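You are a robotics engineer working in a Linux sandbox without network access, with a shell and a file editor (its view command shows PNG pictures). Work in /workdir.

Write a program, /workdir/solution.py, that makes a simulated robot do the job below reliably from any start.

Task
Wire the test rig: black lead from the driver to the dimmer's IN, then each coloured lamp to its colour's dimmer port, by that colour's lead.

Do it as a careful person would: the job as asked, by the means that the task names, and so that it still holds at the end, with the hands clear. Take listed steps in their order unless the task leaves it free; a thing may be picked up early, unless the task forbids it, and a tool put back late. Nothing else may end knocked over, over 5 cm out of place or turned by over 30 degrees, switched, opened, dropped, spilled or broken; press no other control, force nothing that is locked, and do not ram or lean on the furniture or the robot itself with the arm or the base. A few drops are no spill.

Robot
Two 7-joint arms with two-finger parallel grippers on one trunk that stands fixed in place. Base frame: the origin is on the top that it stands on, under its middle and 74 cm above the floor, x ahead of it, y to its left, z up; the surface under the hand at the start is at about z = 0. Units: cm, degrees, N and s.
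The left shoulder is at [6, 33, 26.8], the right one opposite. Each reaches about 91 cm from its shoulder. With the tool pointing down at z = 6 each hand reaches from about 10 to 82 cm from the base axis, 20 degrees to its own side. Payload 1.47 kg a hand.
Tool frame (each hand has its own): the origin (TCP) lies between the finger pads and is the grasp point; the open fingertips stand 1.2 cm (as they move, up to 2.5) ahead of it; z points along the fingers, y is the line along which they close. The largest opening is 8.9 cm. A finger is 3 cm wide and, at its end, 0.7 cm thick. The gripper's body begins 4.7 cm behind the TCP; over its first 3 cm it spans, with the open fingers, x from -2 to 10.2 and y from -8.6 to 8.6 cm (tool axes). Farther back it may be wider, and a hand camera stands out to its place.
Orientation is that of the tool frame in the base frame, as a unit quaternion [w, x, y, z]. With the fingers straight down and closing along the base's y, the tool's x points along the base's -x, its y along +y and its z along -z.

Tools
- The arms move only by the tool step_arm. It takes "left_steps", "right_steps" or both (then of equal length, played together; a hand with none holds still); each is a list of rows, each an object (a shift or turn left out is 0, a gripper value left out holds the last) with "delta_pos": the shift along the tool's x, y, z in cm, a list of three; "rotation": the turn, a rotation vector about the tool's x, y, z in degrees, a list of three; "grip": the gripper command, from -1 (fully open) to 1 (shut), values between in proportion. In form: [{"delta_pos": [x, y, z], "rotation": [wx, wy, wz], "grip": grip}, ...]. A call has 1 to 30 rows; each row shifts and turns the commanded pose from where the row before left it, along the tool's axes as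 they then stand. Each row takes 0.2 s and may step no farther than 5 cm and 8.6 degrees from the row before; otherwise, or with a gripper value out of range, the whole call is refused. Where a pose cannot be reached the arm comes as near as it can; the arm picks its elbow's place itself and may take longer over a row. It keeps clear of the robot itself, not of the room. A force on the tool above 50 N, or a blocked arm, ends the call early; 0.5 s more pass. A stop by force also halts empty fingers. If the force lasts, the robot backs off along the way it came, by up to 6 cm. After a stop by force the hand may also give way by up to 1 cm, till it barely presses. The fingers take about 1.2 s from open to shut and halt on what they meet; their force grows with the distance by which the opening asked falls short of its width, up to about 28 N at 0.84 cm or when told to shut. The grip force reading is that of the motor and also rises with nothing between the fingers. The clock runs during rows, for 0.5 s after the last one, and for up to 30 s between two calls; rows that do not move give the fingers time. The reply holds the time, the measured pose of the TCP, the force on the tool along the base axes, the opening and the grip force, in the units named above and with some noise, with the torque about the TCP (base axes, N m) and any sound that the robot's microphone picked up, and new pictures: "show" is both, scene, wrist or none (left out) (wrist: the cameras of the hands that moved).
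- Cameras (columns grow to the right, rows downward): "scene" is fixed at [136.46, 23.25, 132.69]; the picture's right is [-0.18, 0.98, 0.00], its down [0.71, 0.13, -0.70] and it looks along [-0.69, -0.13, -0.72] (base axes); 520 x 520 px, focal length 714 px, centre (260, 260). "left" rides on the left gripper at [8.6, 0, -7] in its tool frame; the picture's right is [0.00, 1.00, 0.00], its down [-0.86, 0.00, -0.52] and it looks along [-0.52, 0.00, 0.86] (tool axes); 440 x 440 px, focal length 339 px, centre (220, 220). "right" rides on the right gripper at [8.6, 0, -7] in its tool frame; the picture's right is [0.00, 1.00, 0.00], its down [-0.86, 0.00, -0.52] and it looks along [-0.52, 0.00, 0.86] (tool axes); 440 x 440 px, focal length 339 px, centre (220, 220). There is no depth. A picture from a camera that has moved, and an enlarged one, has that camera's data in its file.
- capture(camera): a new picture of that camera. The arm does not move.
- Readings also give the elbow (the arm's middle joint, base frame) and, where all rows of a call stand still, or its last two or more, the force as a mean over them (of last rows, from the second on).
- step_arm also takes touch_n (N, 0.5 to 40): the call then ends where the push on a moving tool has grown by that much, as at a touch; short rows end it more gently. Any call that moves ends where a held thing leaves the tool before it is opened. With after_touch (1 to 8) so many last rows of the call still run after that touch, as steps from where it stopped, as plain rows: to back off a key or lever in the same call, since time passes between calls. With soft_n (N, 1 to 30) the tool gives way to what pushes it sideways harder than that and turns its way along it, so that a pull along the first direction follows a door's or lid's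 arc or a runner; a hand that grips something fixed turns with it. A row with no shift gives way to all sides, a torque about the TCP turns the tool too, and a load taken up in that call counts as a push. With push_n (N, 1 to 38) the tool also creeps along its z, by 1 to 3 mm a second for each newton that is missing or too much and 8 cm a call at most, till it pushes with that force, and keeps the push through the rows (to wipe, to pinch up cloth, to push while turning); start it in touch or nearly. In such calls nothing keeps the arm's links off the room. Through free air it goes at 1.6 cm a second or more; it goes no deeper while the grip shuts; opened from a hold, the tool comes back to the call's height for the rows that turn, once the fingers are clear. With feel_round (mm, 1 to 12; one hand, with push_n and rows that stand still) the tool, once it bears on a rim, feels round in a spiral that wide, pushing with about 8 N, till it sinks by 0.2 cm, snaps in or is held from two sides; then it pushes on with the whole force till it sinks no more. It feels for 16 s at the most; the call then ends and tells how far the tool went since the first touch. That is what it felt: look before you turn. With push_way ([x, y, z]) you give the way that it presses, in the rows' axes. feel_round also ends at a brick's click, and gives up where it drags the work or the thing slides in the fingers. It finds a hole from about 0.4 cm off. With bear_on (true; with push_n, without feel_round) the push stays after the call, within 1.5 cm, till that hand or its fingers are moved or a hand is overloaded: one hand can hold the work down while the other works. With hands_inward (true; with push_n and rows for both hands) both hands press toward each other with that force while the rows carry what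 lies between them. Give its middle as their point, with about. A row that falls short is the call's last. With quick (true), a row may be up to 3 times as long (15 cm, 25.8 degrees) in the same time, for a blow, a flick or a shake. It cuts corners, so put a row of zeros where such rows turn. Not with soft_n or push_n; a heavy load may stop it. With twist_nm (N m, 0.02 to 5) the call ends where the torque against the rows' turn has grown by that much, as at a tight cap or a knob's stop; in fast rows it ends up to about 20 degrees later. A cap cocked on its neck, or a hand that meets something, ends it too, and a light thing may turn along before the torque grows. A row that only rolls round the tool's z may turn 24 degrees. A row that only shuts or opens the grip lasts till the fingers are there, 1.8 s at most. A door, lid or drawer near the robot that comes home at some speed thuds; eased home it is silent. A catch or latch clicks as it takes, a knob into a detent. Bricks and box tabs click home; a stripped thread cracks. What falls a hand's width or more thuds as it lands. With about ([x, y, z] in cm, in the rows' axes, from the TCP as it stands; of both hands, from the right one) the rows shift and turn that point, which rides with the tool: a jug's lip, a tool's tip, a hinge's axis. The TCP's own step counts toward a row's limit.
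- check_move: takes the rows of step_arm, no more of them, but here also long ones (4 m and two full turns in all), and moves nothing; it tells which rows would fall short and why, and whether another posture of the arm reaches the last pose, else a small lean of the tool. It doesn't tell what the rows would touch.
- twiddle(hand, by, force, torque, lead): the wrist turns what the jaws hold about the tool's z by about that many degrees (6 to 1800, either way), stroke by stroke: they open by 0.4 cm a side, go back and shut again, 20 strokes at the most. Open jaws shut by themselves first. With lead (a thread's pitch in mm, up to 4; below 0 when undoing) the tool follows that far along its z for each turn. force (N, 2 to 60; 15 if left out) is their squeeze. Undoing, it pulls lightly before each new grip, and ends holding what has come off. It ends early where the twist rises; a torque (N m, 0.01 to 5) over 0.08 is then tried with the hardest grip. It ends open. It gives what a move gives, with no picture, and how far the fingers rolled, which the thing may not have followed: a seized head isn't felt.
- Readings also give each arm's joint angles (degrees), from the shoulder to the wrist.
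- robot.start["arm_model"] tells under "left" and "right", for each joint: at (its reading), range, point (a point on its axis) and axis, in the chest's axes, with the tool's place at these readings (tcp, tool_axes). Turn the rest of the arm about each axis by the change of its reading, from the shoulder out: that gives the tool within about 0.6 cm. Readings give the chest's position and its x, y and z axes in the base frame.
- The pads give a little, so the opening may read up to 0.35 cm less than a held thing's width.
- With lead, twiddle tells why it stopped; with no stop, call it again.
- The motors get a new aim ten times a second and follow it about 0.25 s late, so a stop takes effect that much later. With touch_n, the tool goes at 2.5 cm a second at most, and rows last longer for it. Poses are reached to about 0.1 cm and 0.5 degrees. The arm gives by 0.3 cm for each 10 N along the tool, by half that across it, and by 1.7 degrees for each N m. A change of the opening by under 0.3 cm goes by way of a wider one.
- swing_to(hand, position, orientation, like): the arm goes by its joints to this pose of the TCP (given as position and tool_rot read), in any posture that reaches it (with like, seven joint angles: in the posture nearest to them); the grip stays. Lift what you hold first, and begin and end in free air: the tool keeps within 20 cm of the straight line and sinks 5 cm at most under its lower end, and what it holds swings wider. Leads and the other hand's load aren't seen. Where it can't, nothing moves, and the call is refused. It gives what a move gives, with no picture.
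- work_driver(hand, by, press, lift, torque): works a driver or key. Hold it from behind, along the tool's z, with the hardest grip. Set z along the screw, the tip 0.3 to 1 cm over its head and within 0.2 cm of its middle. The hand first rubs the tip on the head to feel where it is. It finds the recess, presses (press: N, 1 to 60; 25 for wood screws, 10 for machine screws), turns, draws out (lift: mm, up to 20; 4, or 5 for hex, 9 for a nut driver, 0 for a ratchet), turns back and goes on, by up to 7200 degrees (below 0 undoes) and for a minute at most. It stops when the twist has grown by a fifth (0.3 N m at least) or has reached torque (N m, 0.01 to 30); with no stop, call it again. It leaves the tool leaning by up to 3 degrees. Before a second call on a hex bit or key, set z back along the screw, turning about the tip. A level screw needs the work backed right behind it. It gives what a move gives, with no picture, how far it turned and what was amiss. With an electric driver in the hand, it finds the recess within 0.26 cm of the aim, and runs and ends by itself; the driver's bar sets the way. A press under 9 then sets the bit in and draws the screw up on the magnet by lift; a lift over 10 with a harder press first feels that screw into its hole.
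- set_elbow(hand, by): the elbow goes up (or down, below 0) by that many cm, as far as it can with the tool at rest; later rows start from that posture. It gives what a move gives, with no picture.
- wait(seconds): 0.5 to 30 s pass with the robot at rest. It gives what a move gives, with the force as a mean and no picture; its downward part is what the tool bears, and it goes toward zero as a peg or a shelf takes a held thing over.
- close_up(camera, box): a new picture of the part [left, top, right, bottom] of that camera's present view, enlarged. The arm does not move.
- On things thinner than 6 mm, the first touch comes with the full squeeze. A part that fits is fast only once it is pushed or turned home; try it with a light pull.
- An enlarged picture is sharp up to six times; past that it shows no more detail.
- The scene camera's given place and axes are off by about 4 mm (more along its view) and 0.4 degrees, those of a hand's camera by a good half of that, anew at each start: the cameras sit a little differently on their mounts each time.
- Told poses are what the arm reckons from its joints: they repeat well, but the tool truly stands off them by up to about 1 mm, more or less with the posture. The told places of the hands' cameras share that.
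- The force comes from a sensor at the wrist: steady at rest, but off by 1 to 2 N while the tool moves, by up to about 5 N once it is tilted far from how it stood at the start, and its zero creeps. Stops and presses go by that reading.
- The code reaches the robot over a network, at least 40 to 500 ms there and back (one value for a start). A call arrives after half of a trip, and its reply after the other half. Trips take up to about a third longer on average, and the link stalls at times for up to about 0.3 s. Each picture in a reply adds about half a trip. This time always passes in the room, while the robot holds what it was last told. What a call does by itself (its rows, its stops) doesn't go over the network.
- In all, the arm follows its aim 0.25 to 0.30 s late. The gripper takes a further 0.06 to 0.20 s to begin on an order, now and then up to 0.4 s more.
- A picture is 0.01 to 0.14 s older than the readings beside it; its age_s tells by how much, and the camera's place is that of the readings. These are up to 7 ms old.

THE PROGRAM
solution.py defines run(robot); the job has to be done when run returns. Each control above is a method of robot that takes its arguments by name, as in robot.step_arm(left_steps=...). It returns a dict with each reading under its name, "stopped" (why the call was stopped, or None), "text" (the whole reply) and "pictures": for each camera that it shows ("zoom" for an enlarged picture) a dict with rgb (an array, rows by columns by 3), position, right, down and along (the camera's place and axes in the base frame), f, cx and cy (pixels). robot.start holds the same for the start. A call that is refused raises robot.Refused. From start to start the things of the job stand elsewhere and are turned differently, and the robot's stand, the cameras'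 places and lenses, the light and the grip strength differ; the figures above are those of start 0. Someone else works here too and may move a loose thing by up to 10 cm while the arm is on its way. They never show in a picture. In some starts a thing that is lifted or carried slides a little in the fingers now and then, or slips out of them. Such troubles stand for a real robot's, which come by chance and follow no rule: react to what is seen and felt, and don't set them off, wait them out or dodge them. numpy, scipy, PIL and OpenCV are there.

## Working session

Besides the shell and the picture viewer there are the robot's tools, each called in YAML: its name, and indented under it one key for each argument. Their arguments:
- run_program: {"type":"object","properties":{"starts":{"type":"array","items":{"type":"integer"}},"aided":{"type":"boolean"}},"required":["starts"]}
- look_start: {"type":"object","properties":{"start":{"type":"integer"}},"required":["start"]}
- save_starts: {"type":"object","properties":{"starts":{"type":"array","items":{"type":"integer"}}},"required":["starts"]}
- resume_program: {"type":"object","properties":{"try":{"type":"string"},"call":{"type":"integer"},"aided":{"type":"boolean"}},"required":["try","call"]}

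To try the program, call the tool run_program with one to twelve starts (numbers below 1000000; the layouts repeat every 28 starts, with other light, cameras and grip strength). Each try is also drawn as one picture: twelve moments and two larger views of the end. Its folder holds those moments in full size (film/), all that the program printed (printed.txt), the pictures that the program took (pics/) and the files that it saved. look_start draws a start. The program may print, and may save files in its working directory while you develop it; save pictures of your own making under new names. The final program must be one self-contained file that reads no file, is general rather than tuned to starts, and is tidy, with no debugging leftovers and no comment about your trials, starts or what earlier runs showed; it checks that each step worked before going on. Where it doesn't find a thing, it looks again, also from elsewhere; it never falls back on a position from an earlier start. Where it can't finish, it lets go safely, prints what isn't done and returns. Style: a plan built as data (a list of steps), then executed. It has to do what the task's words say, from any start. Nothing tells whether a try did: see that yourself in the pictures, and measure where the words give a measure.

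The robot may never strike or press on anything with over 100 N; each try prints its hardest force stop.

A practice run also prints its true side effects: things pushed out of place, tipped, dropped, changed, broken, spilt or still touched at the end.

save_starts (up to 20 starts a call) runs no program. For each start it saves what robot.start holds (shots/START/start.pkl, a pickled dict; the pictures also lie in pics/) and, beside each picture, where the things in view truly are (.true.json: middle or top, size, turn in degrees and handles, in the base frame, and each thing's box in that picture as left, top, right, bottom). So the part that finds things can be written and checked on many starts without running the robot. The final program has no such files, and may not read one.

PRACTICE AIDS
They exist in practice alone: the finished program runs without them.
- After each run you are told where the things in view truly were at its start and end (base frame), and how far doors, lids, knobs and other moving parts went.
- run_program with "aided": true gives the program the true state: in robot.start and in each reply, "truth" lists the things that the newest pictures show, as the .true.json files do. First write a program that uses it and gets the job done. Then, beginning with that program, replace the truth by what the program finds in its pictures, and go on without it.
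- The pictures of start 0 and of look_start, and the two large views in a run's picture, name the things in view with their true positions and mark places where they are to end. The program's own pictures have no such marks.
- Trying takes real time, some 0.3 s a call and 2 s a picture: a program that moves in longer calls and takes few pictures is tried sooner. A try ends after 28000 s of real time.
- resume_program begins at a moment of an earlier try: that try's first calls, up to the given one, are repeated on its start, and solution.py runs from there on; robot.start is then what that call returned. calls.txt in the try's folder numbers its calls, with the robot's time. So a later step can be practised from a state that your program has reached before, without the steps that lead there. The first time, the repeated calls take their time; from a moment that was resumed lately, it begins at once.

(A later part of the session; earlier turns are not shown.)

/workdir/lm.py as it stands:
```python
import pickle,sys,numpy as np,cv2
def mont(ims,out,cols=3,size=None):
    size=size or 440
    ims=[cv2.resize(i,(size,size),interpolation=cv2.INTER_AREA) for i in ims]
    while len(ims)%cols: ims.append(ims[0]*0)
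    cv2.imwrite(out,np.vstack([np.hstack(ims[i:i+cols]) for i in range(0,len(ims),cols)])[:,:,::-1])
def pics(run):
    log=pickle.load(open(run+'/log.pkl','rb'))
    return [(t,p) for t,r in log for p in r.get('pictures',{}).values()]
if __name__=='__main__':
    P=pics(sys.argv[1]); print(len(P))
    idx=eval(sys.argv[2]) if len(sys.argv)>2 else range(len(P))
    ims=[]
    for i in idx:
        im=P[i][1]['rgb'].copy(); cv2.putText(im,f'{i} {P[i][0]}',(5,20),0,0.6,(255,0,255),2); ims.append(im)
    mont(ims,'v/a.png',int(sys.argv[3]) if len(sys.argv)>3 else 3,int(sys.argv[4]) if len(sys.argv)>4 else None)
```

View /workdir/v/a.png

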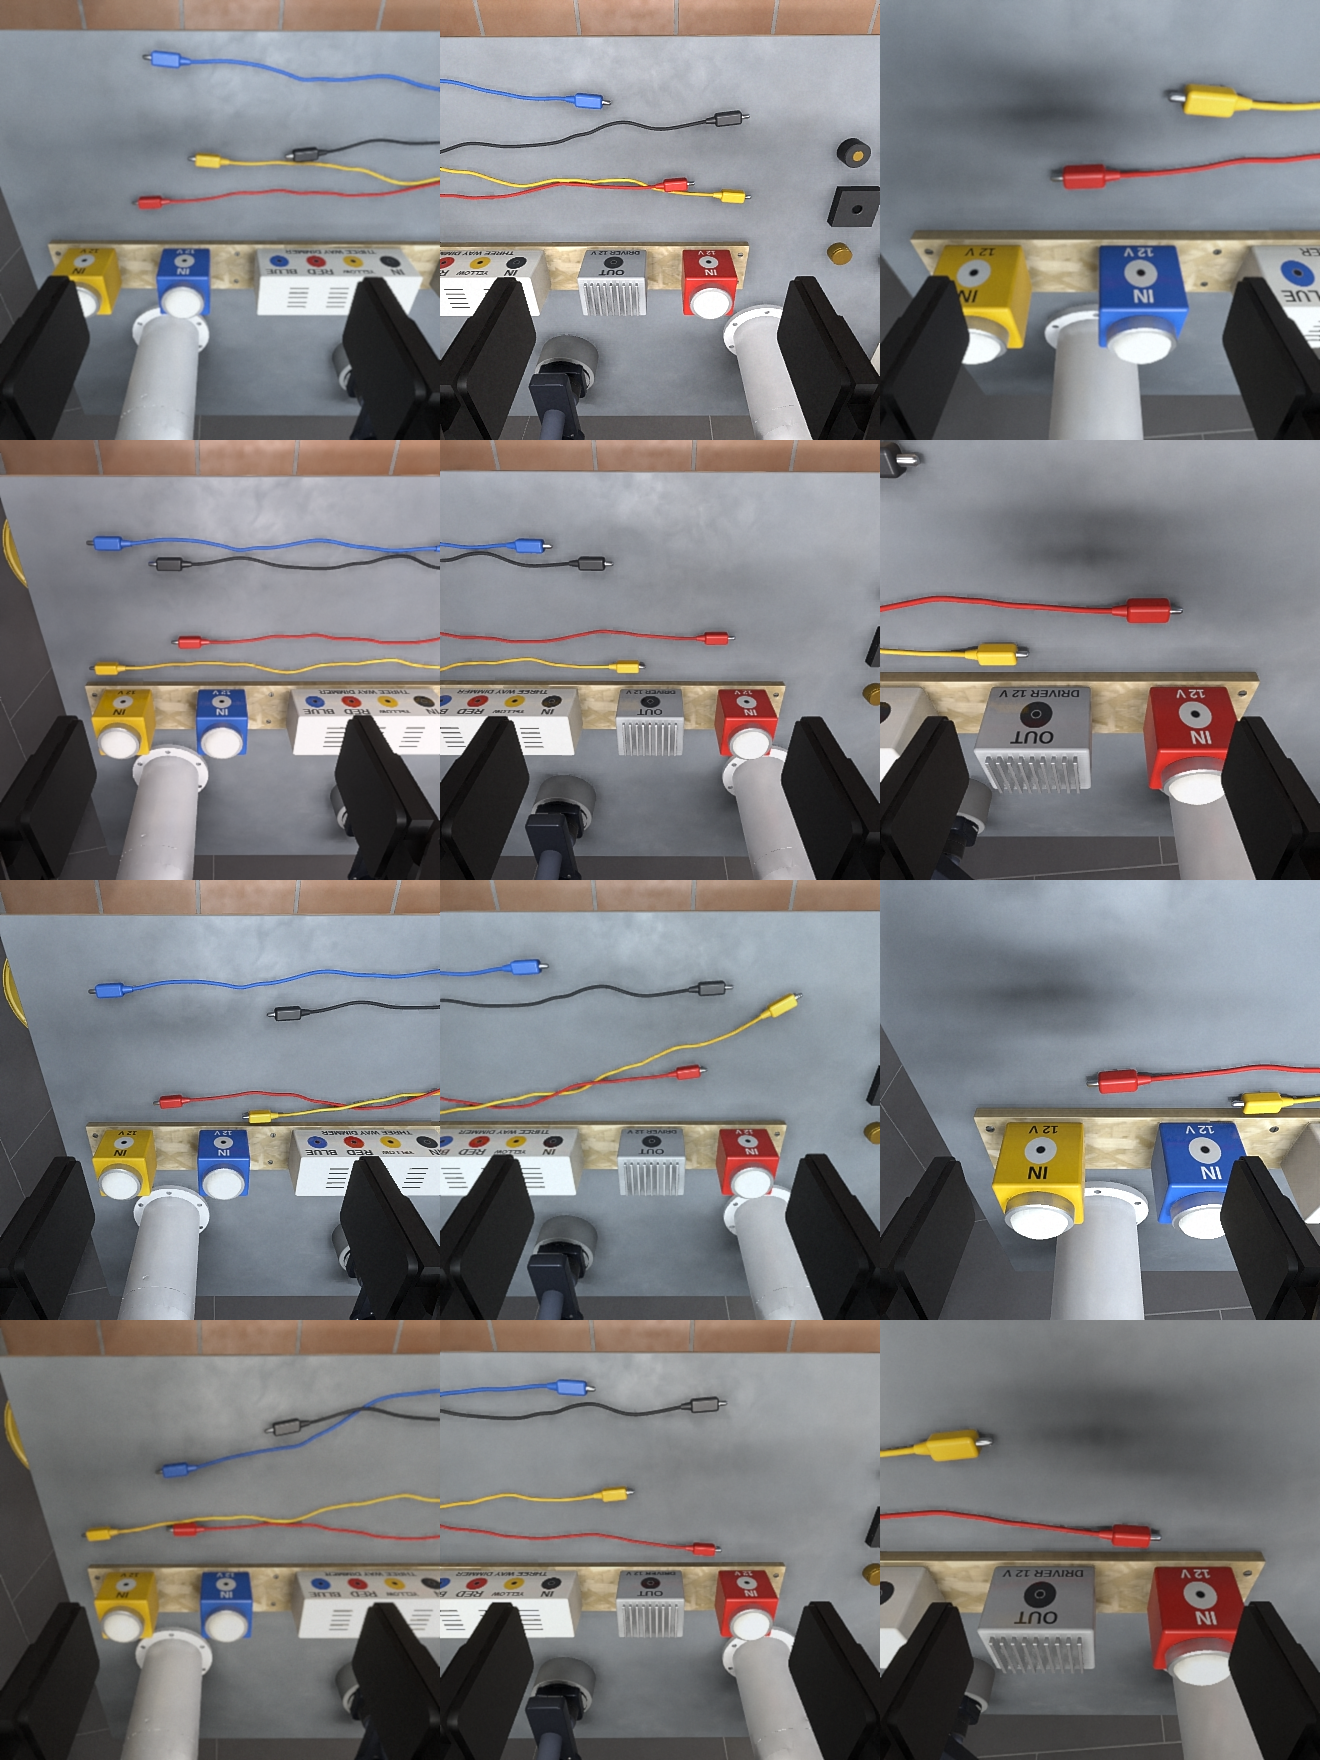

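```bash
cd /workdir; mkdir -p src; cat > src/a_base.py <<'E'
"""Wires the test rig: finds the sockets and the plugs with the hand cameras and plugs each lead in."""
from dataclasses import dataclass

import cv2
import numpy as np
from scipy import ndimage
from scipy.optimize import least_squares
from scipy.spatial.transform import Rotation

UP = np.array([0.0, 0.0, 1.0])


# ---------------------------------------------------------------- geometry

def unit(v):
    return v / np.linalg.norm(v, axis=-1, keepdims=True)


def wrap(angle):
    return (angle + 180.0) % 360.0 - 180.0


def heading(yaw):
    return np.array([np.cos(np.radians(yaw)), np.sin(np.radians(yaw)), 0.0])


def yaw_of(v):
    return float(np.degrees(np.arctan2(v[1], v[0])))


def turn(axis, angle):
    return Rotation.from_euler(axis, angle, degrees=True).as_matrix()


def tool_axes(yaw, tilt=0.0, roll=0.0):
    """Fingers down with the camera toward yaw; tilt leans the wrist to the camera's side, roll to the tool's +y."""
    return turn("z", yaw) @ np.diag([1.0, -1.0, -1.0]) @ turn("x", roll) @ turn("y", -tilt)


def disk(radius):
    size = 2 * int(round(radius)) + 1
    return cv2.getStructuringElement(cv2.MORPH_ELLIPSE, (size, size))


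class View:
    """A picture with its camera; shift corrects the camera's told place."""

    def __init__(self, picture, shift=0.0):
        self.rgb = np.asarray(picture["rgb"], np.float32)
        self.origin = np.asarray(picture["position"], float) + shift
        self.axes = np.array([picture["right"], picture["down"], picture["along"]], float)
        self.f = float(picture["f"])
        self.centre = np.array([picture["cx"], picture["cy"]], float) - 0.5

    def project(self, points):
        p = (np.asarray(points) - self.origin) @ self.axes.T
        return self.f * p[..., :2] / np.maximum(p[..., 2:], 1e-3) + self.centre

    def ray(self, pixels):
        p = (np.asarray(pixels, float) - self.centre) / self.f
        return unit(p @ self.axes[:2] + self.axes[2])

    def on_plane(self, pixels, point, normal):
        rays = self.ray(pixels)
        return self.origin + rays * (((point - self.origin) @ normal) / (rays @ normal))[..., None]

    def shows(self, points, margin=0.0):
        p = self.project(points)
        return ((p >= margin) & (p <= np.array(self.rgb.shape[1::-1]) - 1 - margin)).all(-1)

    def at(self, pixels, image=None):
        image = self.rgb if image is None else image
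        pixels = np.asarray(pixels, np.float32)
        grid = pixels.reshape(-1, pixels.shape[-2], 2)
        values = cv2.remap(image, grid, None, cv2.INTER_LINEAR, borderMode=cv2.BORDER_REPLICATE)
        return values.reshape(pixels.shape[:-1] + image.shape[2:])

    def sample(self, points, image=None):
        return self.at(self.project(points), image)
E
cat > cal.py <<'E'
from lm import *
import glob
exec(open('src/a_base.py').read())
def feats(ims):
    g=np.max([cv2.GaussianBlur(i.astype(np.float32),(0,0),0.7).max(2) for i in ims],0)
    k=4
    g=cv2.resize(g,None,fx=k,fy=k,interpolation=cv2.INTER_LINEAR)
    hi=cv2.dilate(g,np.ones((8*k+1,)*2)); lo=cv2.erode(g,np.ones((8*k+1,)*2))
    dark=np.where(hi-lo>45,g<(hi+lo)/2,g<75)
    lab,n=ndimage.label(cv2.morphologyEx(dark.astype(np.uint8),cv2.MORPH_OPEN,disk(2*k)))
    out=[]
    for u,s in ((45,1),(395,-1)):
        v,uu=np.nonzero(lab==lab[350*k,u*k]); out+=[v.min()/k-.5,(uu.max()+1)/k-.5 if s>0 else uu.min()/k-.5]
    return out,g,dark
if __name__=='__main__':
  F=[];ims=[]
  for run in sorted(glob.glob('runs/007_*')):
    P=pics(run)
    for h in ('left','right'):
        f,g,d=feats([p['rgb'] for t,p in P if t.endswith(h)]); F.append(f); print(run,h,f,(f[1]+f[3])/2,f[3]-f[1])
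  F=np.array(F);print(F.mean(0),F.std(0))
  mont([np.dstack([g]*3).astype(np.uint8),np.dstack([d*255]*3).astype(np.uint8)],'v/a.png',2)
E
python3 cal.py
```

```text
runs/007_start0 left [np.float64(274.75), np.float64(89.25), np.float64(276.5), np.float64(342.0)] 215.625 252.75
runs/007_start0 right [np.float64(276.5), np.float64(95.5), np.float64(275.5), np.float64(336.25)] 215.875 240.75
runs/007_start11 left [np.float64(279.75), np.float64(93.5), np.float64(279.75), np.float64(339.75)] 216.625 246.25
runs/007_start11 right [np.float64(281.25), np.float64(99.0), np.float64(281.0), np.float64(354.5)] 226.75 255.5
runs/007_start13 left [np.float64(286.0), np.float64(94.25), np.float64(286.5), np.float64(350.5)] 222.375 256.25
runs/007_start13 right [np.float64(273.0), np.float64(104.75), np.float64(273.5), np.float64(341.75)] 223.25 237.0
runs/007_start15 left [np.float64(275.75), np.float64(94.5), np.float64(275.25), np.float64(339.5)] 217.0 245.0
runs/007_start15 right [np.float64(273.75), np.float64(94.0), np.float64(273.25), np.float64(344.5)] 219.25 250.5
runs/007_start19 left [np.float64(281.75), np.float64(99.0), np.float64(282.0), np.float64(352.0)] 225.5 253.0
runs/007_start19 right [np.float64(281.75), np.float64(94.75), np.float64(280.75), np.float64(347.75)] 221.25 253.0
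runs/007_start2 left [np.float64(274.25), np.float64(85.5), np.float64(275.25), np.float64(338.5)] 212.0 253.0
runs/007_start2 right [np.float64(275.25), np.float64(102.5), np.float64(275.75), np.float64(347.5)] 225.0 245.0
runs/007_start20 left [np.float64(283.0), np.float64(87.5), np.float64(284.75), np.float64(347.75)] 217.625 260.25
runs/007_start20 right [np.float64(282.0), np.float64(96.75), np.float64(281.0), np.float64(349.75)] 223.25 253.0
runs/007_start22 left [np.float64(278.75), np.float64(90.5), np.float64(280.0), np.float64(341.25)] 215.875 250.75
runs/007_start22 right [np.float64(277.25), np.float64(93.5), np.float64(277.5), np.float64(337.5)] 215.5 244.0
runs/007_start4 left [np.float64(274.75), np.float64(96.25), np.float64(274.25), np.float64(334.5)] 215.375 238.25
runs/007_start4 right [np.float64(275.5), np.float64(88.5), np.float64(275.75), np.float64(340.25)] 214.375 251.75
runs/007_start5 left [np.float64(282.5), np.float64(96.75), np.float64(282.5), np.float64(340.5)] 218.625 243.75
runs/007_start5 right [np.float64(285.5), np.float64(95.5), np.float64(285.75), np.float64(352.25)] 223.875 256.75
runs/007_start6 left [np.float64(282.75), np.float64(89.25), np.float64(282.75), np.float64(349.75)] 219.5 260.5
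runs/007_start6 right [np.float64(272.25), np.float64(95.5), np.float64(272.25), np.float64(343.0)] 219.25 247.5
runs/007_start7 left [np.float64(278.75), np.float64(88.0), np.float64(279.75), np.float64(342.75)] 215.375 254.75
runs/007_start7 right [np.float64(281.25), np.float64(96.75), np.float64(281.75), np.float64(341.5)] 219.125 244.75
[278.66666667  94.21875    278.875      343.96875   ] [3.97823942 4.61277241 4.04145188 5.41665665]
```

```bash
cd /workdir; cat > src/b_sock.py <<'E'


# ---------------------------------------------------------------- hand cameras

CAMERA = np.array([8.6, 0.0, -7.0])
CAMERA_AXES = np.array([[0.0, 1.0, 0.0], [-0.8556, 0.0, -0.5176], [-0.5176, 0.0, 0.8556]])


def camera_shift(pictures, opening):
    """How far a hand camera sits off its told place (tool axes), from the outline of its open fingers."""
    k = 4
    grey = np.max([cv2.GaussianBlur(np.float32(p["rgb"]), (0, 0), 0.7).max(2) for p in pictures], 0)
    grey = cv2.resize(grey, None, fx=k, fy=k)
    near = np.ones((8 * k + 1, 8 * k + 1), np.uint8)
    high, low = cv2.dilate(grey, near), cv2.erode(grey, near)
    dark = np.where(high - low > 45, grey < (high + low) / 2, grey < 75)
    labels, _ = ndimage.label(cv2.morphologyEx(np.uint8(dark), cv2.MORPH_OPEN, disk(2 * k)))
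    view = View(pictures[0])

    def pixel(point, shift):
        p = CAMERA_AXES @ (np.array(point) - CAMERA - shift)
        return view.f * p[:2] / p[2] + view.centre

    seen = []
    for side in (-1, 1):
        u, v = np.int32(k * pixel([0.0, side * opening / 2, -0.8], 0.0))
        if labels[v, u] == 0:
            return None
        rows, columns = np.nonzero(labels == labels[v, u])
        seen += [rows.min() / k - 0.5, (columns.max() + 1 if side < 0 else columns.min()) / k - 0.5]

    def misfit(shift):
        rear_edge = pixel([1.5, 0.0, 1.17], shift)[1]
        corners = [pixel([-1.5, side * opening / 2, 0.97], shift)[0] for side in (-1, 1)]
        return np.array([rear_edge, corners[0], rear_edge, corners[1]]) - seen

    fit = least_squares(misfit, np.zeros(3))
    return fit.x if np.abs(fit.x).max() < 0.9 and np.abs(fit.fun).max() < 2.5 else None


# ---------------------------------------------------------------- colours

HUES = {"red": 0.0, "yellow": 49.0, "blue": 217.0}


def balanced(rgb):
    """The picture without its colour cast, judged by its grey parts."""
    pixels = rgb[::4, ::4].reshape(-1, 3)
    top = pixels.max(1)
    grey = pixels[(top - pixels.min(1) < 0.25 * top) & (top > 50) & (top < 245)]
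    if len(grey) < 50:
        return rgb
    return rgb / np.float32(np.median(grey / grey.mean(1, keepdims=True), 0))


def tint(rgb, colour):
    """Saturation where the hue is that of the colour, else 0."""
    rgb = np.float32(rgb)
    hue, saturation, value = cv2.cvtColor(rgb.reshape(-1, 1, 3), cv2.COLOR_RGB2HSV).reshape(rgb.shape).T
    return (saturation * value / (value + 12) * (np.abs(wrap(hue - HUES[colour])) < 16)).T


def colour_name(rgb):
    name = max(HUES, key=lambda colour: tint(rgb, colour))
    return name if tint(rgb, name) > 0.35 else None


# ---------------------------------------------------------------- sockets

SOCKET_HEIGHT = 4.3
SOCKET_RADIUS = 1.2


def ring(normal, count):
    angles = (np.arange(count) + 0.5) * 2 * np.pi / count
    return np.outer(np.cos(angles), np.cross(UP, normal)) + np.outer(np.sin(angles), UP)


def spot_sockets(view, normal):
    """Round socket plates that face about along the normal: (score, (colour, kind), place)."""
    rgb = balanced(view.rgb)
    pixels = np.float32(np.mgrid[:rgb.shape[0], :rgb.shape[1]][::-1].transpose(1, 2, 0))
    places = view.on_plane(pixels, SOCKET_HEIGHT * UP, UP)
    spokes = ring(normal, 16)
    inner = np.array([view.sample(places + 0.7 * SOCKET_RADIUS * s, rgb) for s in spokes])
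    outer = np.array([view.sample(places + 1.2 * SOCKET_RADIUS * s, rgb) for s in spokes])
    plate, face = inner.mean(0), np.median(outer, 0)
    way = unit(face - plate + 1e-3)
    contrast = np.sort(((outer - inner) * way).sum(-1), 0)[:8].mean(0)
    score = contrast / (np.linalg.norm(inner.std(0), axis=-1) + 20)
    rays = view.ray(pixels)
    score[(rays @ normal > -0.3) | (rays[..., 2] > -0.2)] = 0
    found = []
    for v, u in np.argwhere((score == ndimage.maximum_filter(score, 11)) & (score > 0.45)):
        plate_colour, face_colour = colour_name(plate[v, u]), colour_name(face[v, u])
        if rgb[v, u].max() > 0.75 * max(plate[v, u].max(), face[v, u].max()):
            continue
        if face_colour and not plate_colour:
            name = (face_colour, "lamp")
        elif plate_colour and not face_colour:
            name = (plate_colour, "dimmer")
        elif not face_colour and plate[v, u].sum() < face[v, u].sum():
            name = ("black", None)
        else:
            continue
        found.append((float(score[v, u]), name, places[v, u]))
    return found


def plate_rim(view, place, normal):
    """Pixels on the rim of the socket plate that lies near the place, or None."""
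    spokes = ring(normal, 48)
    basis = np.array([np.cross(UP, normal), UP])
    radius = SOCKET_RADIUS
    for reach in (0.55, 0.3, 0.18):
        radii = radius + np.linspace(-reach, reach, 61)
        points = place + spokes[:, None] * radii[:, None]
        if not view.shows(points).all():
            return None
        values = view.sample(points)
        way = unit(np.median(values[:, -12:], (0, 1)) - np.median(values[:, :12], (0, 1)) + 1e-3)
        slope = ndimage.gaussian_filter1d(values @ way, 0.04 / (radii[1] - radii[0]), axis=1, order=1, mode="nearest")
        rim = radii[slope.argmax(1), None] * spokes
        fit = least_squares(lambda c: np.linalg.norm(rim - c[:2] @ basis, axis=1) - c[2], [0, 0, radius],
                            loss="cauchy", f_scale=0.03)
        pixels = view.project(place + rim)[np.abs(fit.fun) < 0.06]
        place, radius = place + fit.x[:2] @ basis, fit.x[2]
    return pixels if len(pixels) >= 32 and abs(radius - SOCKET_RADIUS) < 0.15 else None
E
cat > ts.py <<'E'
from lm import *
import glob,time
from lib0 import q2R
for f in ('a_base','b_sock'): exec(open(f'src/{f}.py').read())
def toolR(p): return np.array([p['right'],p['down'],p['along']]).T@CAMERA_AXES
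N=np.array([1.,0,0])
if __name__=='__main__':
 for run in sorted(glob.glob('runs/007_*')):
    P=pics(run)
    sh={h:camera_shift([p for t,p in P if t.endswith(h)],8.88) for h in ('left','right')}
    V=[(t,View(p,toolR(p)@sh[t.split('_')[1]])) for t,p in P]
    t0=time.time()
    c=sorted(sum([spot_sockets(v,N) for t,v in V[:2]],[]),key=lambda a:-a[0]); keep=[]
    for s in c:
        if all(np.linalg.norm(s[2]-k[2])>2 for k in keep): keep.append(s)
    keep.sort(key=lambda a:a[2][1])
    print(run,round(time.time()-t0,1),' '.join(f'{n[0][:3]}{(n[1] or "-")[0]}:{s:.1f}({p[0]:.1f},{p[1]:.1f})' for s,n,p in keep))
    out=[]
    for s,n,p in keep:
        rims=[(v,plate_rim(v,p,N)) for t,v in V]; rims=[(v,r) for v,r in rims if r is not None]
        if len(rims)<2: out.append('none'); continue
        f=least_squares(lambda c:np.concatenate([(np.linalg.norm(v.on_plane(r,c[:3],N)-c[:3],axis=1)-c[3])/np.linalg.norm(v.origin-p) for v,r in rims]),[*p,1.2])
        out.append(f'{len(rims)}:{f.x[0]:.2f},{f.x[2]:.2f},{f.x[3]:.2f}')
    print('   ',*out)
E
python3 ts.py
```

```text
runs/007_start0 1.3 bla-:0.8(38.0,-37.2) redl:6.4(24.4,-22.5) bla-:7.2(24.1,-10.1) bla-:0.5(2.6,0.3) bla-:10.0(24.1,2.6) yeld:4.0(24.0,7.3) redd:5.5(24.1,12.5) bla-:0.6(38.0,16.0) blud:5.4(24.1,17.3) bla-:0.5(20.8,20.6) bla-:0.6(24.8,20.9) blul:4.0(24.3,29.5) yell:2.8(24.3,42.4)
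    none 3:24.20,4.22,1.25 4:24.01,4.14,1.26 none 4:23.81,3.99,1.24 4:23.79,3.99,1.25 3:23.85,4.02,1.24 none 3:23.81,3.99,1.24 none none 4:24.09,4.19,1.28 3:24.24,4.27,1.27
runs/007_start11 1.5 bla-:0.5(30.2,-41.9) redl:5.5(24.1,-27.5) bla-:5.9(24.2,-15.0) bla-:8.5(24.1,-2.4) yeld:3.8(24.1,2.4) redd:5.9(24.1,7.2) blud:5.3(24.1,12.4) bla-:0.6(24.8,16.1) blul:4.9(24.1,24.6) yell:3.2(24.0,37.5)
    none 3:23.94,4.09,1.27 3:23.98,4.13,1.25 2:23.88,4.09,1.25 3:23.88,4.08,1.25 4:23.88,4.09,1.24 3:23.91,4.12,1.24 none 4:23.98,4.17,1.27 3:24.03,4.23,1.27
runs/007_start13 1.2 redl:6.2(24.4,-32.3) redd:0.5(25.8,-30.4) bla-:6.9(24.4,-20.0) bla-:9.9(24.4,-7.2) bla-:0.5(38.8,-6.1) yeld:4.3(24.4,-2.4) redd:7.0(24.4,2.3) blud:6.1(24.1,7.1) bla-:0.7(24.3,10.9) blul:5.3(24.1,19.4) yell:3.7(24.1,32.4)
    2:24.32,4.22,1.25 none 3:24.33,4.26,1.24 3:24.07,4.02,1.25 none 2:24.22,4.14,1.24 3:24.17,4.15,1.24 4:24.13,4.18,1.23 none 3:24.01,4.22,1.28 4:23.87,4.12,1.29
runs/007_start15 1.2 bla-:0.7(30.4,-41.7) redl:5.6(24.4,-27.4) bla-:6.5(24.3,-14.9) bla-:8.0(24.3,-2.3) bla-:0.6(3.0,1.0) yeld:3.5(24.3,2.5) redd:5.1(24.2,7.5) blud:4.9(24.2,12.3) bla-:0.6(24.2,15.8) blul:6.0(24.2,24.5) yell:3.7(24.3,37.4)
    none 3:24.27,4.16,1.26 3:24.18,4.14,1.24 2:24.08,4.00,1.24 none 3:24.04,3.99,1.24 4:24.05,4.07,1.24 3:24.05,4.10,1.24 none 4:24.01,4.12,1.26 3:24.26,4.34,1.25
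runs/007_start19 1.2 bla-:0.5(30.3,-41.7) redl:4.7(24.4,-27.3) bla-:4.9(24.3,-14.9) bla-:8.2(24.2,-2.2) bla-:0.5(-1.0,-1.8) bla-:0.5(2.5,2.1) yeld:3.4(24.2,2.6) redd:5.3(24.2,7.3) blud:4.6(24.0,12.3) bla-:0.6(23.8,15.8) blul:4.0(23.8,24.5) bla-:0.5(12.8,26.3) yell:3.0(23.8,37.5)
    none 3:24.24,4.21,1.26 3:24.16,4.22,1.24 2:24.08,4.12,1.23 none none 3:23.94,4.07,1.24 4:23.94,4.13,1.22 3:23.87,4.13,1.23 none 4:23.84,4.19,1.29 none 3:23.60,4.04,1.30
runs/007_start2 1.2 bla-:0.6(30.5,-42.1) redl:4.9(24.6,-27.6) bla-:5.8(24.6,-15.2) bla-:8.1(24.5,-2.6) bla-:0.6(3.4,0.6) yeld:3.9(24.1,2.7) redd:6.6(24.2,7.4) blud:6.2(24.2,12.2) bla-:0.6(24.2,15.7) redd:0.7(33.7,23.9) blul:5.9(24.3,24.5) yell:3.7(24.2,37.4)
    none 3:24.49,4.36,1.26 3:24.54,4.40,1.22 2:24.17,4.02,1.25 none 4:24.02,4.02,1.26 4:24.00,4.00,1.25 3:24.00,4.05,1.26 none none 4:24.02,4.13,1.25 3:24.26,4.29,1.25
runs/007_start20 1.2 bla-:0.6(30.1,-41.9) redl:6.0(24.0,-27.4) yeld:3.5(23.9,-15.0) bla-:7.6(23.9,-2.2) bla-:0.5(-1.6,-1.9) bla-:0.5(2.2,1.1) yeld:4.2(23.9,2.5) redd:5.9(24.0,7.4) bla-:0.5(28.4,8.4) blud:5.9(24.0,12.2) bla-:0.5(28.3,14.1) bla-:0.6(24.1,15.8) blul:5.7(24.0,24.4) bla-:0.5(12.9,26.2) bla-:0.5(30.6,29.0) yell:4.1(24.0,37.4)
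    none 3:23.73,3.91,1.29 3:23.76,4.00,1.26 2:23.76,4.08,1.24 none none 3:23.82,4.15,1.24 4:23.87,4.21,1.24 none 3:23.95,4.27,1.23 none none 4:23.93,4.23,1.27 none none 3:23.99,4.24,1.27
runs/007_start22 1.3 bla-:0.6(29.8,-42.1) redl:5.6(23.9,-27.5) bla-:5.1(23.9,-15.1) bla-:7.7(24.0,-2.3) yeld:3.3(24.0,2.4) redd:5.6(24.0,7.2) blud:5.3(24.1,12.1) bla-:0.5(24.1,15.6) blul:4.2(24.1,24.3) yell:3.0(24.2,37.3)
    none 3:23.55,3.94,1.27 3:23.63,3.96,1.27 2:23.84,4.21,1.25 3:23.94,4.26,1.24 4:23.93,4.23,1.23 3:23.96,4.22,1.23 none 4:23.93,4.17,1.29 3:24.05,4.21,1.28
runs/007_start4 1.2 bla-:0.6(30.1,-41.9) redl:5.8(24.2,-27.5) bla-:5.6(24.1,-15.1) bla-:6.0(24.1,-2.3) yeld:3.4(24.1,2.5) redd:5.5(24.1,7.6) blud:5.0(24.1,12.3) bla-:0.6(24.4,16.0) blul:4.9(24.1,24.6) yell:2.8(23.9,37.7)
    none 3:23.93,4.10,1.27 3:23.94,4.09,1.25 2:23.93,4.11,1.25 4:23.89,4.08,1.25 4:23.87,4.06,1.24 3:23.85,4.06,1.25 none 3:23.99,4.21,1.27 3:23.98,4.24,1.27
runs/007_start5 1.2 bla-:0.6(30.2,-42.0) redl:6.8(24.4,-27.5) bla-:7.6(24.3,-15.1) bla-:9.6(24.3,-2.4) bla-:0.5(-0.9,-2.1) yeld:4.4(24.0,2.7) redd:7.8(24.0,7.4) blud:7.2(24.0,12.2) blul:7.5(24.2,24.5) yell:4.6(24.0,37.5)
    none 3:24.22,4.24,1.26 3:24.19,4.23,1.25 2:24.04,4.08,1.25 none 4:23.95,4.07,1.26 4:23.93,4.07,1.26 3:23.90,4.08,1.26 4:23.99,4.21,1.26 3:23.93,4.17,1.26
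runs/007_start6 1.2 bla-:0.6(30.1,-41.6) redl:6.8(24.1,-27.2) bla-:5.4(24.1,-14.9) bla-:9.1(24.2,-2.2) bla-:0.5(2.2,1.5) yeld:3.6(24.2,2.6) redd:5.8(24.2,7.4) blud:5.3(24.0,12.3) bla-:0.6(24.8,16.1) blul:5.4(24.0,24.5) yell:3.3(24.0,37.6)
    none 3:23.94,4.10,1.26 3:23.84,3.99,1.27 2:24.05,4.20,1.25 none 3:24.01,4.16,1.24 4:24.02,4.18,1.24 3:23.96,4.14,1.24 none 4:23.94,4.17,1.27 3:24.00,4.24,1.27
runs/007_start7 1.3 bla-:0.6(30.2,-42.3) redl:5.7(24.3,-27.7) bla-:6.5(24.3,-15.2) bla-:9.1(24.4,-2.6) bla-:0.5(-0.6,-2.1) bla-:0.5(3.1,0.5) yeld:3.8(24.4,2.2) redd:6.1(24.4,6.8) blud:5.6(24.1,12.0) bla-:0.5(24.4,15.7) bla-:0.5(38.5,21.7) blul:5.5(24.1,24.3) yell:3.6(24.1,37.2)
    none 3:24.10,4.19,1.28 3:24.30,4.27,1.24 2:24.05,4.08,1.26 none none 3:24.03,4.10,1.25 3:24.03,4.09,1.25 3:24.05,4.19,1.24 none none 4:23.92,4.15,1.28 3:23.94,4.13,1.27
```

```bash
cd /workdir; python3 - <<'E'
s=open('src/b_sock.py').read()
s=s.replace("SOCKET_HEIGHT = 4.3","SOCKET_HEIGHT = 4.2").replace("SOCKET_RADIUS = 1.2","SOCKET_RADIUS = 1.25")
s=s.replace("(score > 0.45)","(score > 1.4)").replace("1.2 * SOCKET_RADIUS","1.17 * SOCKET_RADIUS")
s=s.replace('''        if face_colour and not plate_colour:
            name = (face_colour, "lamp")
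        elif plate_colour and not face_colour:
            name = (plate_colour, "dimmer")
        elif not face_colour and plate[v, u].sum() < face[v, u].sum():
            name = ("black", None)
        else:
''','''        if face_colour:
            name = (face_colour, "lamp")
        elif plate[v, u].max() < 0.55 * face[v, u].max():
            name = ("black", None)
        elif plate_colour:
            name = (plate_colour, "dimmer")
        else:
''')
open('src/b_sock.py','w').write(s)
E
cat > src/c_plug.py <<'E'


# ---------------------------------------------------------------- plugs and leads on the table

COLOURS = ("black", *HUES)
PLUG_WIDTH = 1.4
PLUG_HALF = 1.5     # from the middle of the body to either of its ends
PIN_TIP = 2.5       # from the middle of the body to the tip of the pin


def box_corners(xs, ys, zs):
    return np.array([[x, y, z] for x in xs for y in ys for z in zs], float)


def plug_parts():
    """Convex parts of a plug, as points in its own frame (x toward the pin): body and strain relief."""
    half = np.array([PLUG_HALF, PLUG_WIDTH / 2, PLUG_WIDTH / 2])
    signs = box_corners((-1, 1), (-1, 1), (-1, 1))
    rounding = unit(box_corners((0, 1), (0, 1), (0, 1))[1:])
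    body = (signs[:, None] * (half - 0.22 + 0.22 * rounding)).reshape(-1, 3)
    circle = ring(np.array([1.0, 0.0, 0.0]), 12)
    relief = np.vstack([0.45 * circle - [PLUG_HALF, 0, 0], 0.29 * circle - [PLUG_HALF + 1.0, 0, 0]])
    return body, relief


PLUG_PARTS = plug_parts()


def silhouette(shape, parts):
    """The union of the convex hulls of the given pixel sets, from 0 to 1."""
    image = np.zeros(shape, np.uint8)
    for pixels in parts:
        hull = cv2.convexHull(np.int32(np.round(np.clip(pixels, -2e4, 2e4) * 16)))
        cv2.fillConvexPoly(image, hull, 1, cv2.LINE_8, 4)
    return image


def climb(score, start, steps, rounds=4):
    """Pattern search for the nearest maximum: (parameters, score)."""
    best, steps = np.array(start, float), np.diag(np.array(steps, float))
    top = score(best)
    for _ in range(rounds):
        for _ in range(12):
            trials = np.vstack([best + steps, best - steps])
            scores = [score(trial) for trial in trials]
            if max(scores) <= top:
                break
            best, top = trials[np.argmax(scores)], max(scores)
        steps = steps / 2
    return best, top


@dataclass
class Plug:
    colour: str
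    middle: np.ndarray
    yaw: float      # the way the pin points
    score: float


@dataclass
class Rig:
    sockets: dict
    normal: np.ndarray

    def __post_init__(self):
        self.origin = np.mean(list(self.sockets.values()), 0) * [1, 1, 0]
        self.axes = np.array([self.normal, np.cross(UP, self.normal), UP])
        along = self.local(np.array(list(self.sockets.values())))[:, 1]
        self.ends = (along.min() - 5.5, along.max() + 5.5)

    def local(self, points):
        """Distance in front of the socket faces, place along the rig, and height."""
        return (points - self.origin) @ self.axes.T

    def world(self, points):
        return np.asarray(points, float) @ self.axes + self.origin

    def blocks(self):
        """Corners of the board and of the row of devices on it."""
        return [self.world(box_corners((-7.0, front), self.ends, (0.0, top))) for front, top in ((0.65, 1.3), (0.1, 9.0))]


class TopView:
    """What a picture shows of the table in front of the rig, as seen from above."""

    CELL = 0.1

    def __init__(self, view, rig, filled):
        self.view, self.rig = view, rig
        width = view.rgb.shape[1] - 1
        last_row = view.centre[1] + 0.08 * view.f
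        corners = view.on_plane([[0, 0], [width, 0], [0, last_row], [width, last_row]], PLUG_WIDTH / 2 * UP, UP)
        self.corner = corners.min(0)
        rows, columns = np.int32((corners.max(0) - self.corner)[:2] / self.CELL)
        self.points = self.place(np.mgrid[:rows, :columns][::-1].transpose(1, 2, 0))
        pixels = view.project(self.points)
        self.rgb = view.at(pixels, balanced(view.rgb))
        self.seen = view.shows(self.points) & (pixels[..., 1] < last_row) & ~self.hidden(filled)
        self.masks = self.segment()

    def place(self, cells):
        cells = np.asarray(cells, float)
        return self.corner + self.CELL * np.stack([cells[..., 1], cells[..., 0], 0 * cells[..., 0]], -1)

    def cell(self, points):
        """Column and row at which points appear, whatever their height."""
        rays = np.asarray(points) - self.view.origin
        flat = self.view.origin + rays * (self.corner[2] - self.view.origin[2]) / np.minimum(rays[..., 2:], -1.0)
        return (flat - self.corner)[..., 1::-1] / self.CELL

    def hidden(self, filled):
        """Where the rig, and the plugs that sit in it, are seen in place of the table."""
        stub = box_corners((0.0, 3.6), (-0.9, 0.9), (-0.9, 0.9)) @ self.rig.axes
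        blocks = self.rig.blocks() + [self.rig.sockets[name] + stub for name in filled]
        return silhouette(self.points.shape[:2], [self.cell(block) for block in blocks]) > 0

    def segment(self):
        """For each colour, how surely (0 to 1) a cell shows its lead."""
        rgb = cv2.GaussianBlur(self.rgb, (0, 0), 0.6)
        value = rgb.max(2)
        saturation = (value - rgb.min(2)) / (value + 12)
        grey = cv2.morphologyEx(np.uint8(self.seen & (saturation < 0.18)), cv2.MORPH_OPEN, disk(4))
        self.table = silhouette(grey.shape, [np.argwhere(grey)[:, ::-1]] if grey.any() else []) > 0
        valid = self.seen & (cv2.dilate(np.uint8(self.table), disk(2)) > 0)
        masks = {colour: np.clip((tint(rgb, colour) - 0.17) / 0.26, 0, 1) * valid for colour in HUES}
        plain = self.seen & self.table & (saturation < 0.25)
        nearest = ndimage.distance_transform_edt(grey == 0, return_distances=False, return_indices=True)
        ground = cv2.medianBlur(np.uint8(np.clip(np.where(plain, value, value[tuple(nearest)]), 1, 255)), 55)
        darkness = np.float32((1 - value / ground) * valid * (1 - np.max(list(masks.values()), 0)))
        glossy = cv2.morphologyEx(darkness, cv2.MORPH_CLOSE, disk(7))
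        masks["black"] = np.clip(((darkness + glossy) / 2 - 0.08) / 0.3, 0, 1) * np.clip((0.4 - saturation) / 0.1, 0, 1)
        return {colour: np.float32(mask) for colour, mask in masks.items()}

    def evidence(self, colour):
        """From 1 where a cell shows the colour's lead to -1 on bare table; near 0 where it may be hidden."""
        others = np.max([self.masks[c] for c in COLOURS if c != colour], 0)
        own = self.masks[colour]
        return np.float32(np.where(self.seen, own - (1 - own) * (1 - 0.7 * others), -0.3))

    def plugs(self, colour):
        """The colour's plugs that lie on the table, the surest first."""
        evidence = self.evidence(colour)
        thick = cv2.GaussianBlur(evidence, (0, 0), 0.5 / self.CELL)
        peaks = np.argwhere((thick == ndimage.maximum_filter(thick, 15)) & (thick > -0.05))
        peaks = sorted(peaks, key=lambda p: -thick[tuple(p)])[:8]
        found = []
        for plug in sorted((self.fit(colour, evidence, p[::-1]) for p in peaks), key=lambda plug: -plug.score):
            if all(np.linalg.norm(plug.middle - other.middle) > 1.4 for other in found):
                found.append(plug)
        return found

    def fit(self, colour, evidence, cell):
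        """The plug whose outline best matches the patch round the cell."""
        size, zoom = 90, 2
        patch = cv2.getRectSubPix(cv2.copyMakeBorder(evidence, 1, 1, 1, 1, cv2.BORDER_CONSTANT, value=-0.3),
                                  (size, size), (cell[0] + 1.0, cell[1] + 1.0))
        patch = cv2.resize(patch, None, fx=zoom, fy=zoom)

        def draw(pose, parts):
            middle, axes = np.array([*pose[:2], PLUG_WIDTH / 2]), turn("z", pose[2])
            return silhouette(patch.shape, [(self.cell(p @ axes.T + middle) - cell + size / 2) * zoom - 0.5 for p in parts])

        stub = box_corners((-3.2, -2.5), (-0.15, 0.15), (-0.1, 0.1))

        def cover(pose):
            return cv2.mean(patch, draw(pose, (*PLUG_PARTS, stub)))[0]

        starts = sorted(([*self.place(cell)[:2], yaw] for yaw in range(0, 360, 15)), key=cover)
        starts = starts[-2:] + [starts[-1] + np.array([0, 0, 180])]
        pose, inside = max((climb(cover, start, (0.3, 0.3, 6)) for start in starts), key=lambda result: result[1])
        shape = draw(pose, PLUG_PARTS)
        halo = cv2.dilate(shape, disk(6 * zoom)) - cv2.dilate(shape, disk(2 * zoom))
        neck = cv2.mean(patch, draw(pose, [stub]))[0]
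        score = (inside - cv2.mean(patch, halo)[0]) / 2 + 0.25 * min(neck, 0)
        return Plug(colour, np.array([*pose[:2], PLUG_WIDTH / 2]), wrap(pose[2]), score)
E
cat > tp.py <<'E'
from ts import *
exec(open('src/c_plug.py').read())
ims=[]
for run in sorted(glob.glob('runs/007_*')):
    log=pickle.load(open(run+'/log.pkl','rb')); P=pics(run)
    T=[t for tag,r in log if tag.startswith('survey') for t in r['truth']]
    sh={h:camera_shift([p for t,p in P if t.endswith(h)],8.88) for h in ('left','right')}
    V=[(t,View(p,toolR(p)@sh[t.split('_')[1]])) for t,p in P]
    dy={'0':5,'13':-5}.get(run.split('start')[1],0)
    rig=Rig({1:np.array([24,-27.5+dy,4.2]),2:np.array([24,37.5+dy,4.2])},N)
    t0=time.time();good=[];bad=[]
    for t,v in V[:2]:
        tv=TopView(v,rig,[])
        for c in COLOURS:
            for p in tv.plugs(c):
                e=min([np.linalg.norm(p.middle[:2]-t['centre'][:2]) for t in T if t['name']==c+' plug'])
                (good if e<1 else bad).append(f'{c[:3]}{p.score:.2f}/'+(f'{e:.1f}' if e<1 else f'({p.middle[0]:.0f},{p.middle[1]:.0f})')+('!' if e<1 and p.yaw*(p.middle[1]-3)<0 else ''))
        if run[-2:] in('19','15'):
            m=tv.masks; im=np.dstack([m['red']+m['yellow']+m['black'],m['yellow']+m['black'],m['blue']+m['black']]).clip(0,1)*255; im[~tv.seen]=(0,70,0);im[~tv.table&tv.seen]+=(40,0,40)
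            ims.append(cv2.resize(np.hstack([tv.rgb,im]).clip(0,255).astype(np.uint8),(1200,280)))
    print(run[-2:],round(time.time()-t0,1),*good,'|',*bad)
cv2.imwrite('v/a.png',np.vstack(ims)[:,:,::-1])
E
python3 tp.py
```

```text
t0 0.9 bla0.71/0.2 red0.86/0.0 yel0.89/0.1 blu0.83/0.2 bla0.85/0.2 red0.75/0.1 yel0.89/0.1 blu0.84/0.1 | red0.31/(33,1) yel0.33/(33,1) yel0.32/(37,15) bla0.63/(26,-39) bla0.55/(29,-39) bla0.25/(28,-45) bla0.22/(38,-39) bla0.20/(29,-43) red0.42/(34,-14) red0.37/(34,-12) red0.36/(33,-1) yel0.40/(34,-2) yel0.38/(34,-12) yel0.37/(33,-0) yel0.12/(24,-42) yel0.07/(38,-39)
11 0.7 bla0.69/0.1 red0.86/0.1 yel0.89/0.0 blu0.87/0.0 blu0.78/0.2 bla0.76/0.0 red0.87/0.1 yel0.90/0.0 blu0.78/0.1 | yel0.50/(43,48) yel0.39/(36,19) yel0.33/(36,12) yel0.32/(37,6) bla0.35/(37,5) bla0.34/(28,-45) yel0.34/(37,5)
13 0.5 bla0.83/0.2 red0.87/0.2 yel0.89/0.2 blu0.83/0.2 bla0.84/0.2 bla0.82/0.2 red0.86/0.2 yel0.90/0.2 blu0.80/0.3 | yel0.29/(39,2) yel0.02/(42,45) bla0.38/(37,-6) yel0.25/(38,6) blu0.35/(37,-5) blu0.33/(38,-2)
15 0.8 bla0.84/0.1 red0.87/0.2 yel0.67/0.2 blu0.87/0.2 bla0.82/0.2 red0.86/0.2 yel0.88/0.2 blu0.84/0.2 | bla0.11/(46,49) red0.36/(28,11) red0.35/(28,1) red0.34/(28,5) red0.29/(29,-1) yel0.53/(43,48) yel0.37/(29,2) yel0.36/(27,11) yel0.35/(28,5) bla0.51/(29,-44) red0.36/(32,-10) red0.36/(30,-5) red0.34/(28,0) red0.34/(28,10) red0.31/(28,3) yel0.38/(32,-10) yel0.37/(28,5) yel0.37/(27,10) yel0.36/(29,0)
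19 0.7 bla0.65/0.2 red0.76/0.4 yel0.88/0.4 blu0.83/0.2 bla0.78/0.2 red0.86/0.2 yel0.90/0.2 blu0.85/0.2 | bla0.34/(44,12) bla0.34/(45,10) bla0.11/(47,49) red0.33/(31,15) red0.30/(31,21) yel0.56/(42,48) yel0.34/(31,16) yel0.33/(31,20) yel0.30/(31,29) yel0.27/(31,30) bla0.51/(29,-44)
t2 0.8 bla0.83/0.1 red0.79/0.2 yel0.90/0.2 blu0.86/0.2 blu0.71/0.4 bla0.84/0.4 red0.87/0.3 yel0.87/0.3 blu0.83/0.3 | yel0.46/(43,48) yel0.33/(34,9) yel0.32/(32,24) yel0.30/(32,12) yel0.29/(36,6) bla0.47/(29,-45) bla0.38/(41,-9) yel0.37/(35,7) yel0.26/(33,11)
20 1.1 bla0.82/0.1 red0.82/0.1 yel0.89/0.2 blu0.84/0.1 bla0.83/0.1 bla0.18/0.9 red0.85/0.1 yel0.89/0.2 blu0.84/0.3 | bla0.11/(47,48) red0.34/(27,5) red0.30/(27,7) red0.30/(27,21) red0.27/(26,15) red0.19/(28,-4) yel0.46/(43,48) yel0.35/(27,5) yel0.34/(28,28) yel0.31/(27,21) yel0.24/(25,9) yel0.22/(28,-4) yel0.16/(24,15) bla0.48/(29,-44) red0.34/(27,6) yel0.36/(27,4) yel0.30/(28,-3) yel0.29/(27,-6) yel0.26/(25,9) yel0.09/(27,-16)
22 0.6 bla0.79/0.3 red0.87/0.2 yel0.89/0.2 blu0.85/0.3 bla0.82/0.1 bla0.79/0.2 red0.80/0.4 yel0.89/0.3 blu0.84/0.2 | bla0.10/(46,48) yel0.50/(42,48) yel0.34/(36,13) bla0.48/(29,-44) bla0.25/(28,-21)
t4 0.7 bla0.83/0.1 red0.87/0.1 yel0.89/0.2 blu0.87/0.1 bla0.85/0.1 red0.86/0.1 yel0.89/0.1 blu0.84/0.0 | bla0.40/(42,4) bla0.09/(46,49) yel0.52/(43,49) yel0.30/(28,31) yel0.29/(28,23) yel0.29/(28,6) yel0.28/(28,9) yel0.20/(26,16) blu0.36/(42,4) bla0.52/(29,-44) bla0.37/(42,3) yel0.32/(28,9) yel0.31/(28,7) yel0.30/(28,-2)
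t5 0.7 bla0.77/0.2 red0.87/0.1 yel0.89/0.0 blu0.70/0.1 bla0.84/0.1 red0.88/0.1 yel0.91/0.2 blu0.86/0.1 | bla0.11/(47,48) yel0.56/(42,48) yel0.36/(38,11) bla0.40/(43,-11) bla0.39/(29,-44) bla0.36/(38,8) yel0.34/(35,-14) yel0.29/(37,9) blu0.36/(43,-11)
t6 0.4 bla0.78/0.1 red0.87/0.1 yel0.89/0.1 blu0.85/0.1 bla0.81/0.1 red0.87/0.1 yel0.89/0.2 blu0.82/0.1 | yel0.48/(43,48) bla0.51/(29,-44)
t7 0.7 bla0.82/0.1 red0.84/0.2 yel0.82/0.3 blu0.87/0.2 bla0.84/0.2 red0.85/0.3 yel0.89/0.3 blu0.83/0.2 | bla0.30/(35,13) red0.34/(35,15) yel0.44/(43,48) yel0.37/(36,4) bla0.51/(29,-45) bla0.33/(36,2) yel0.38/(36,3) yel0.30/(37,6)
```

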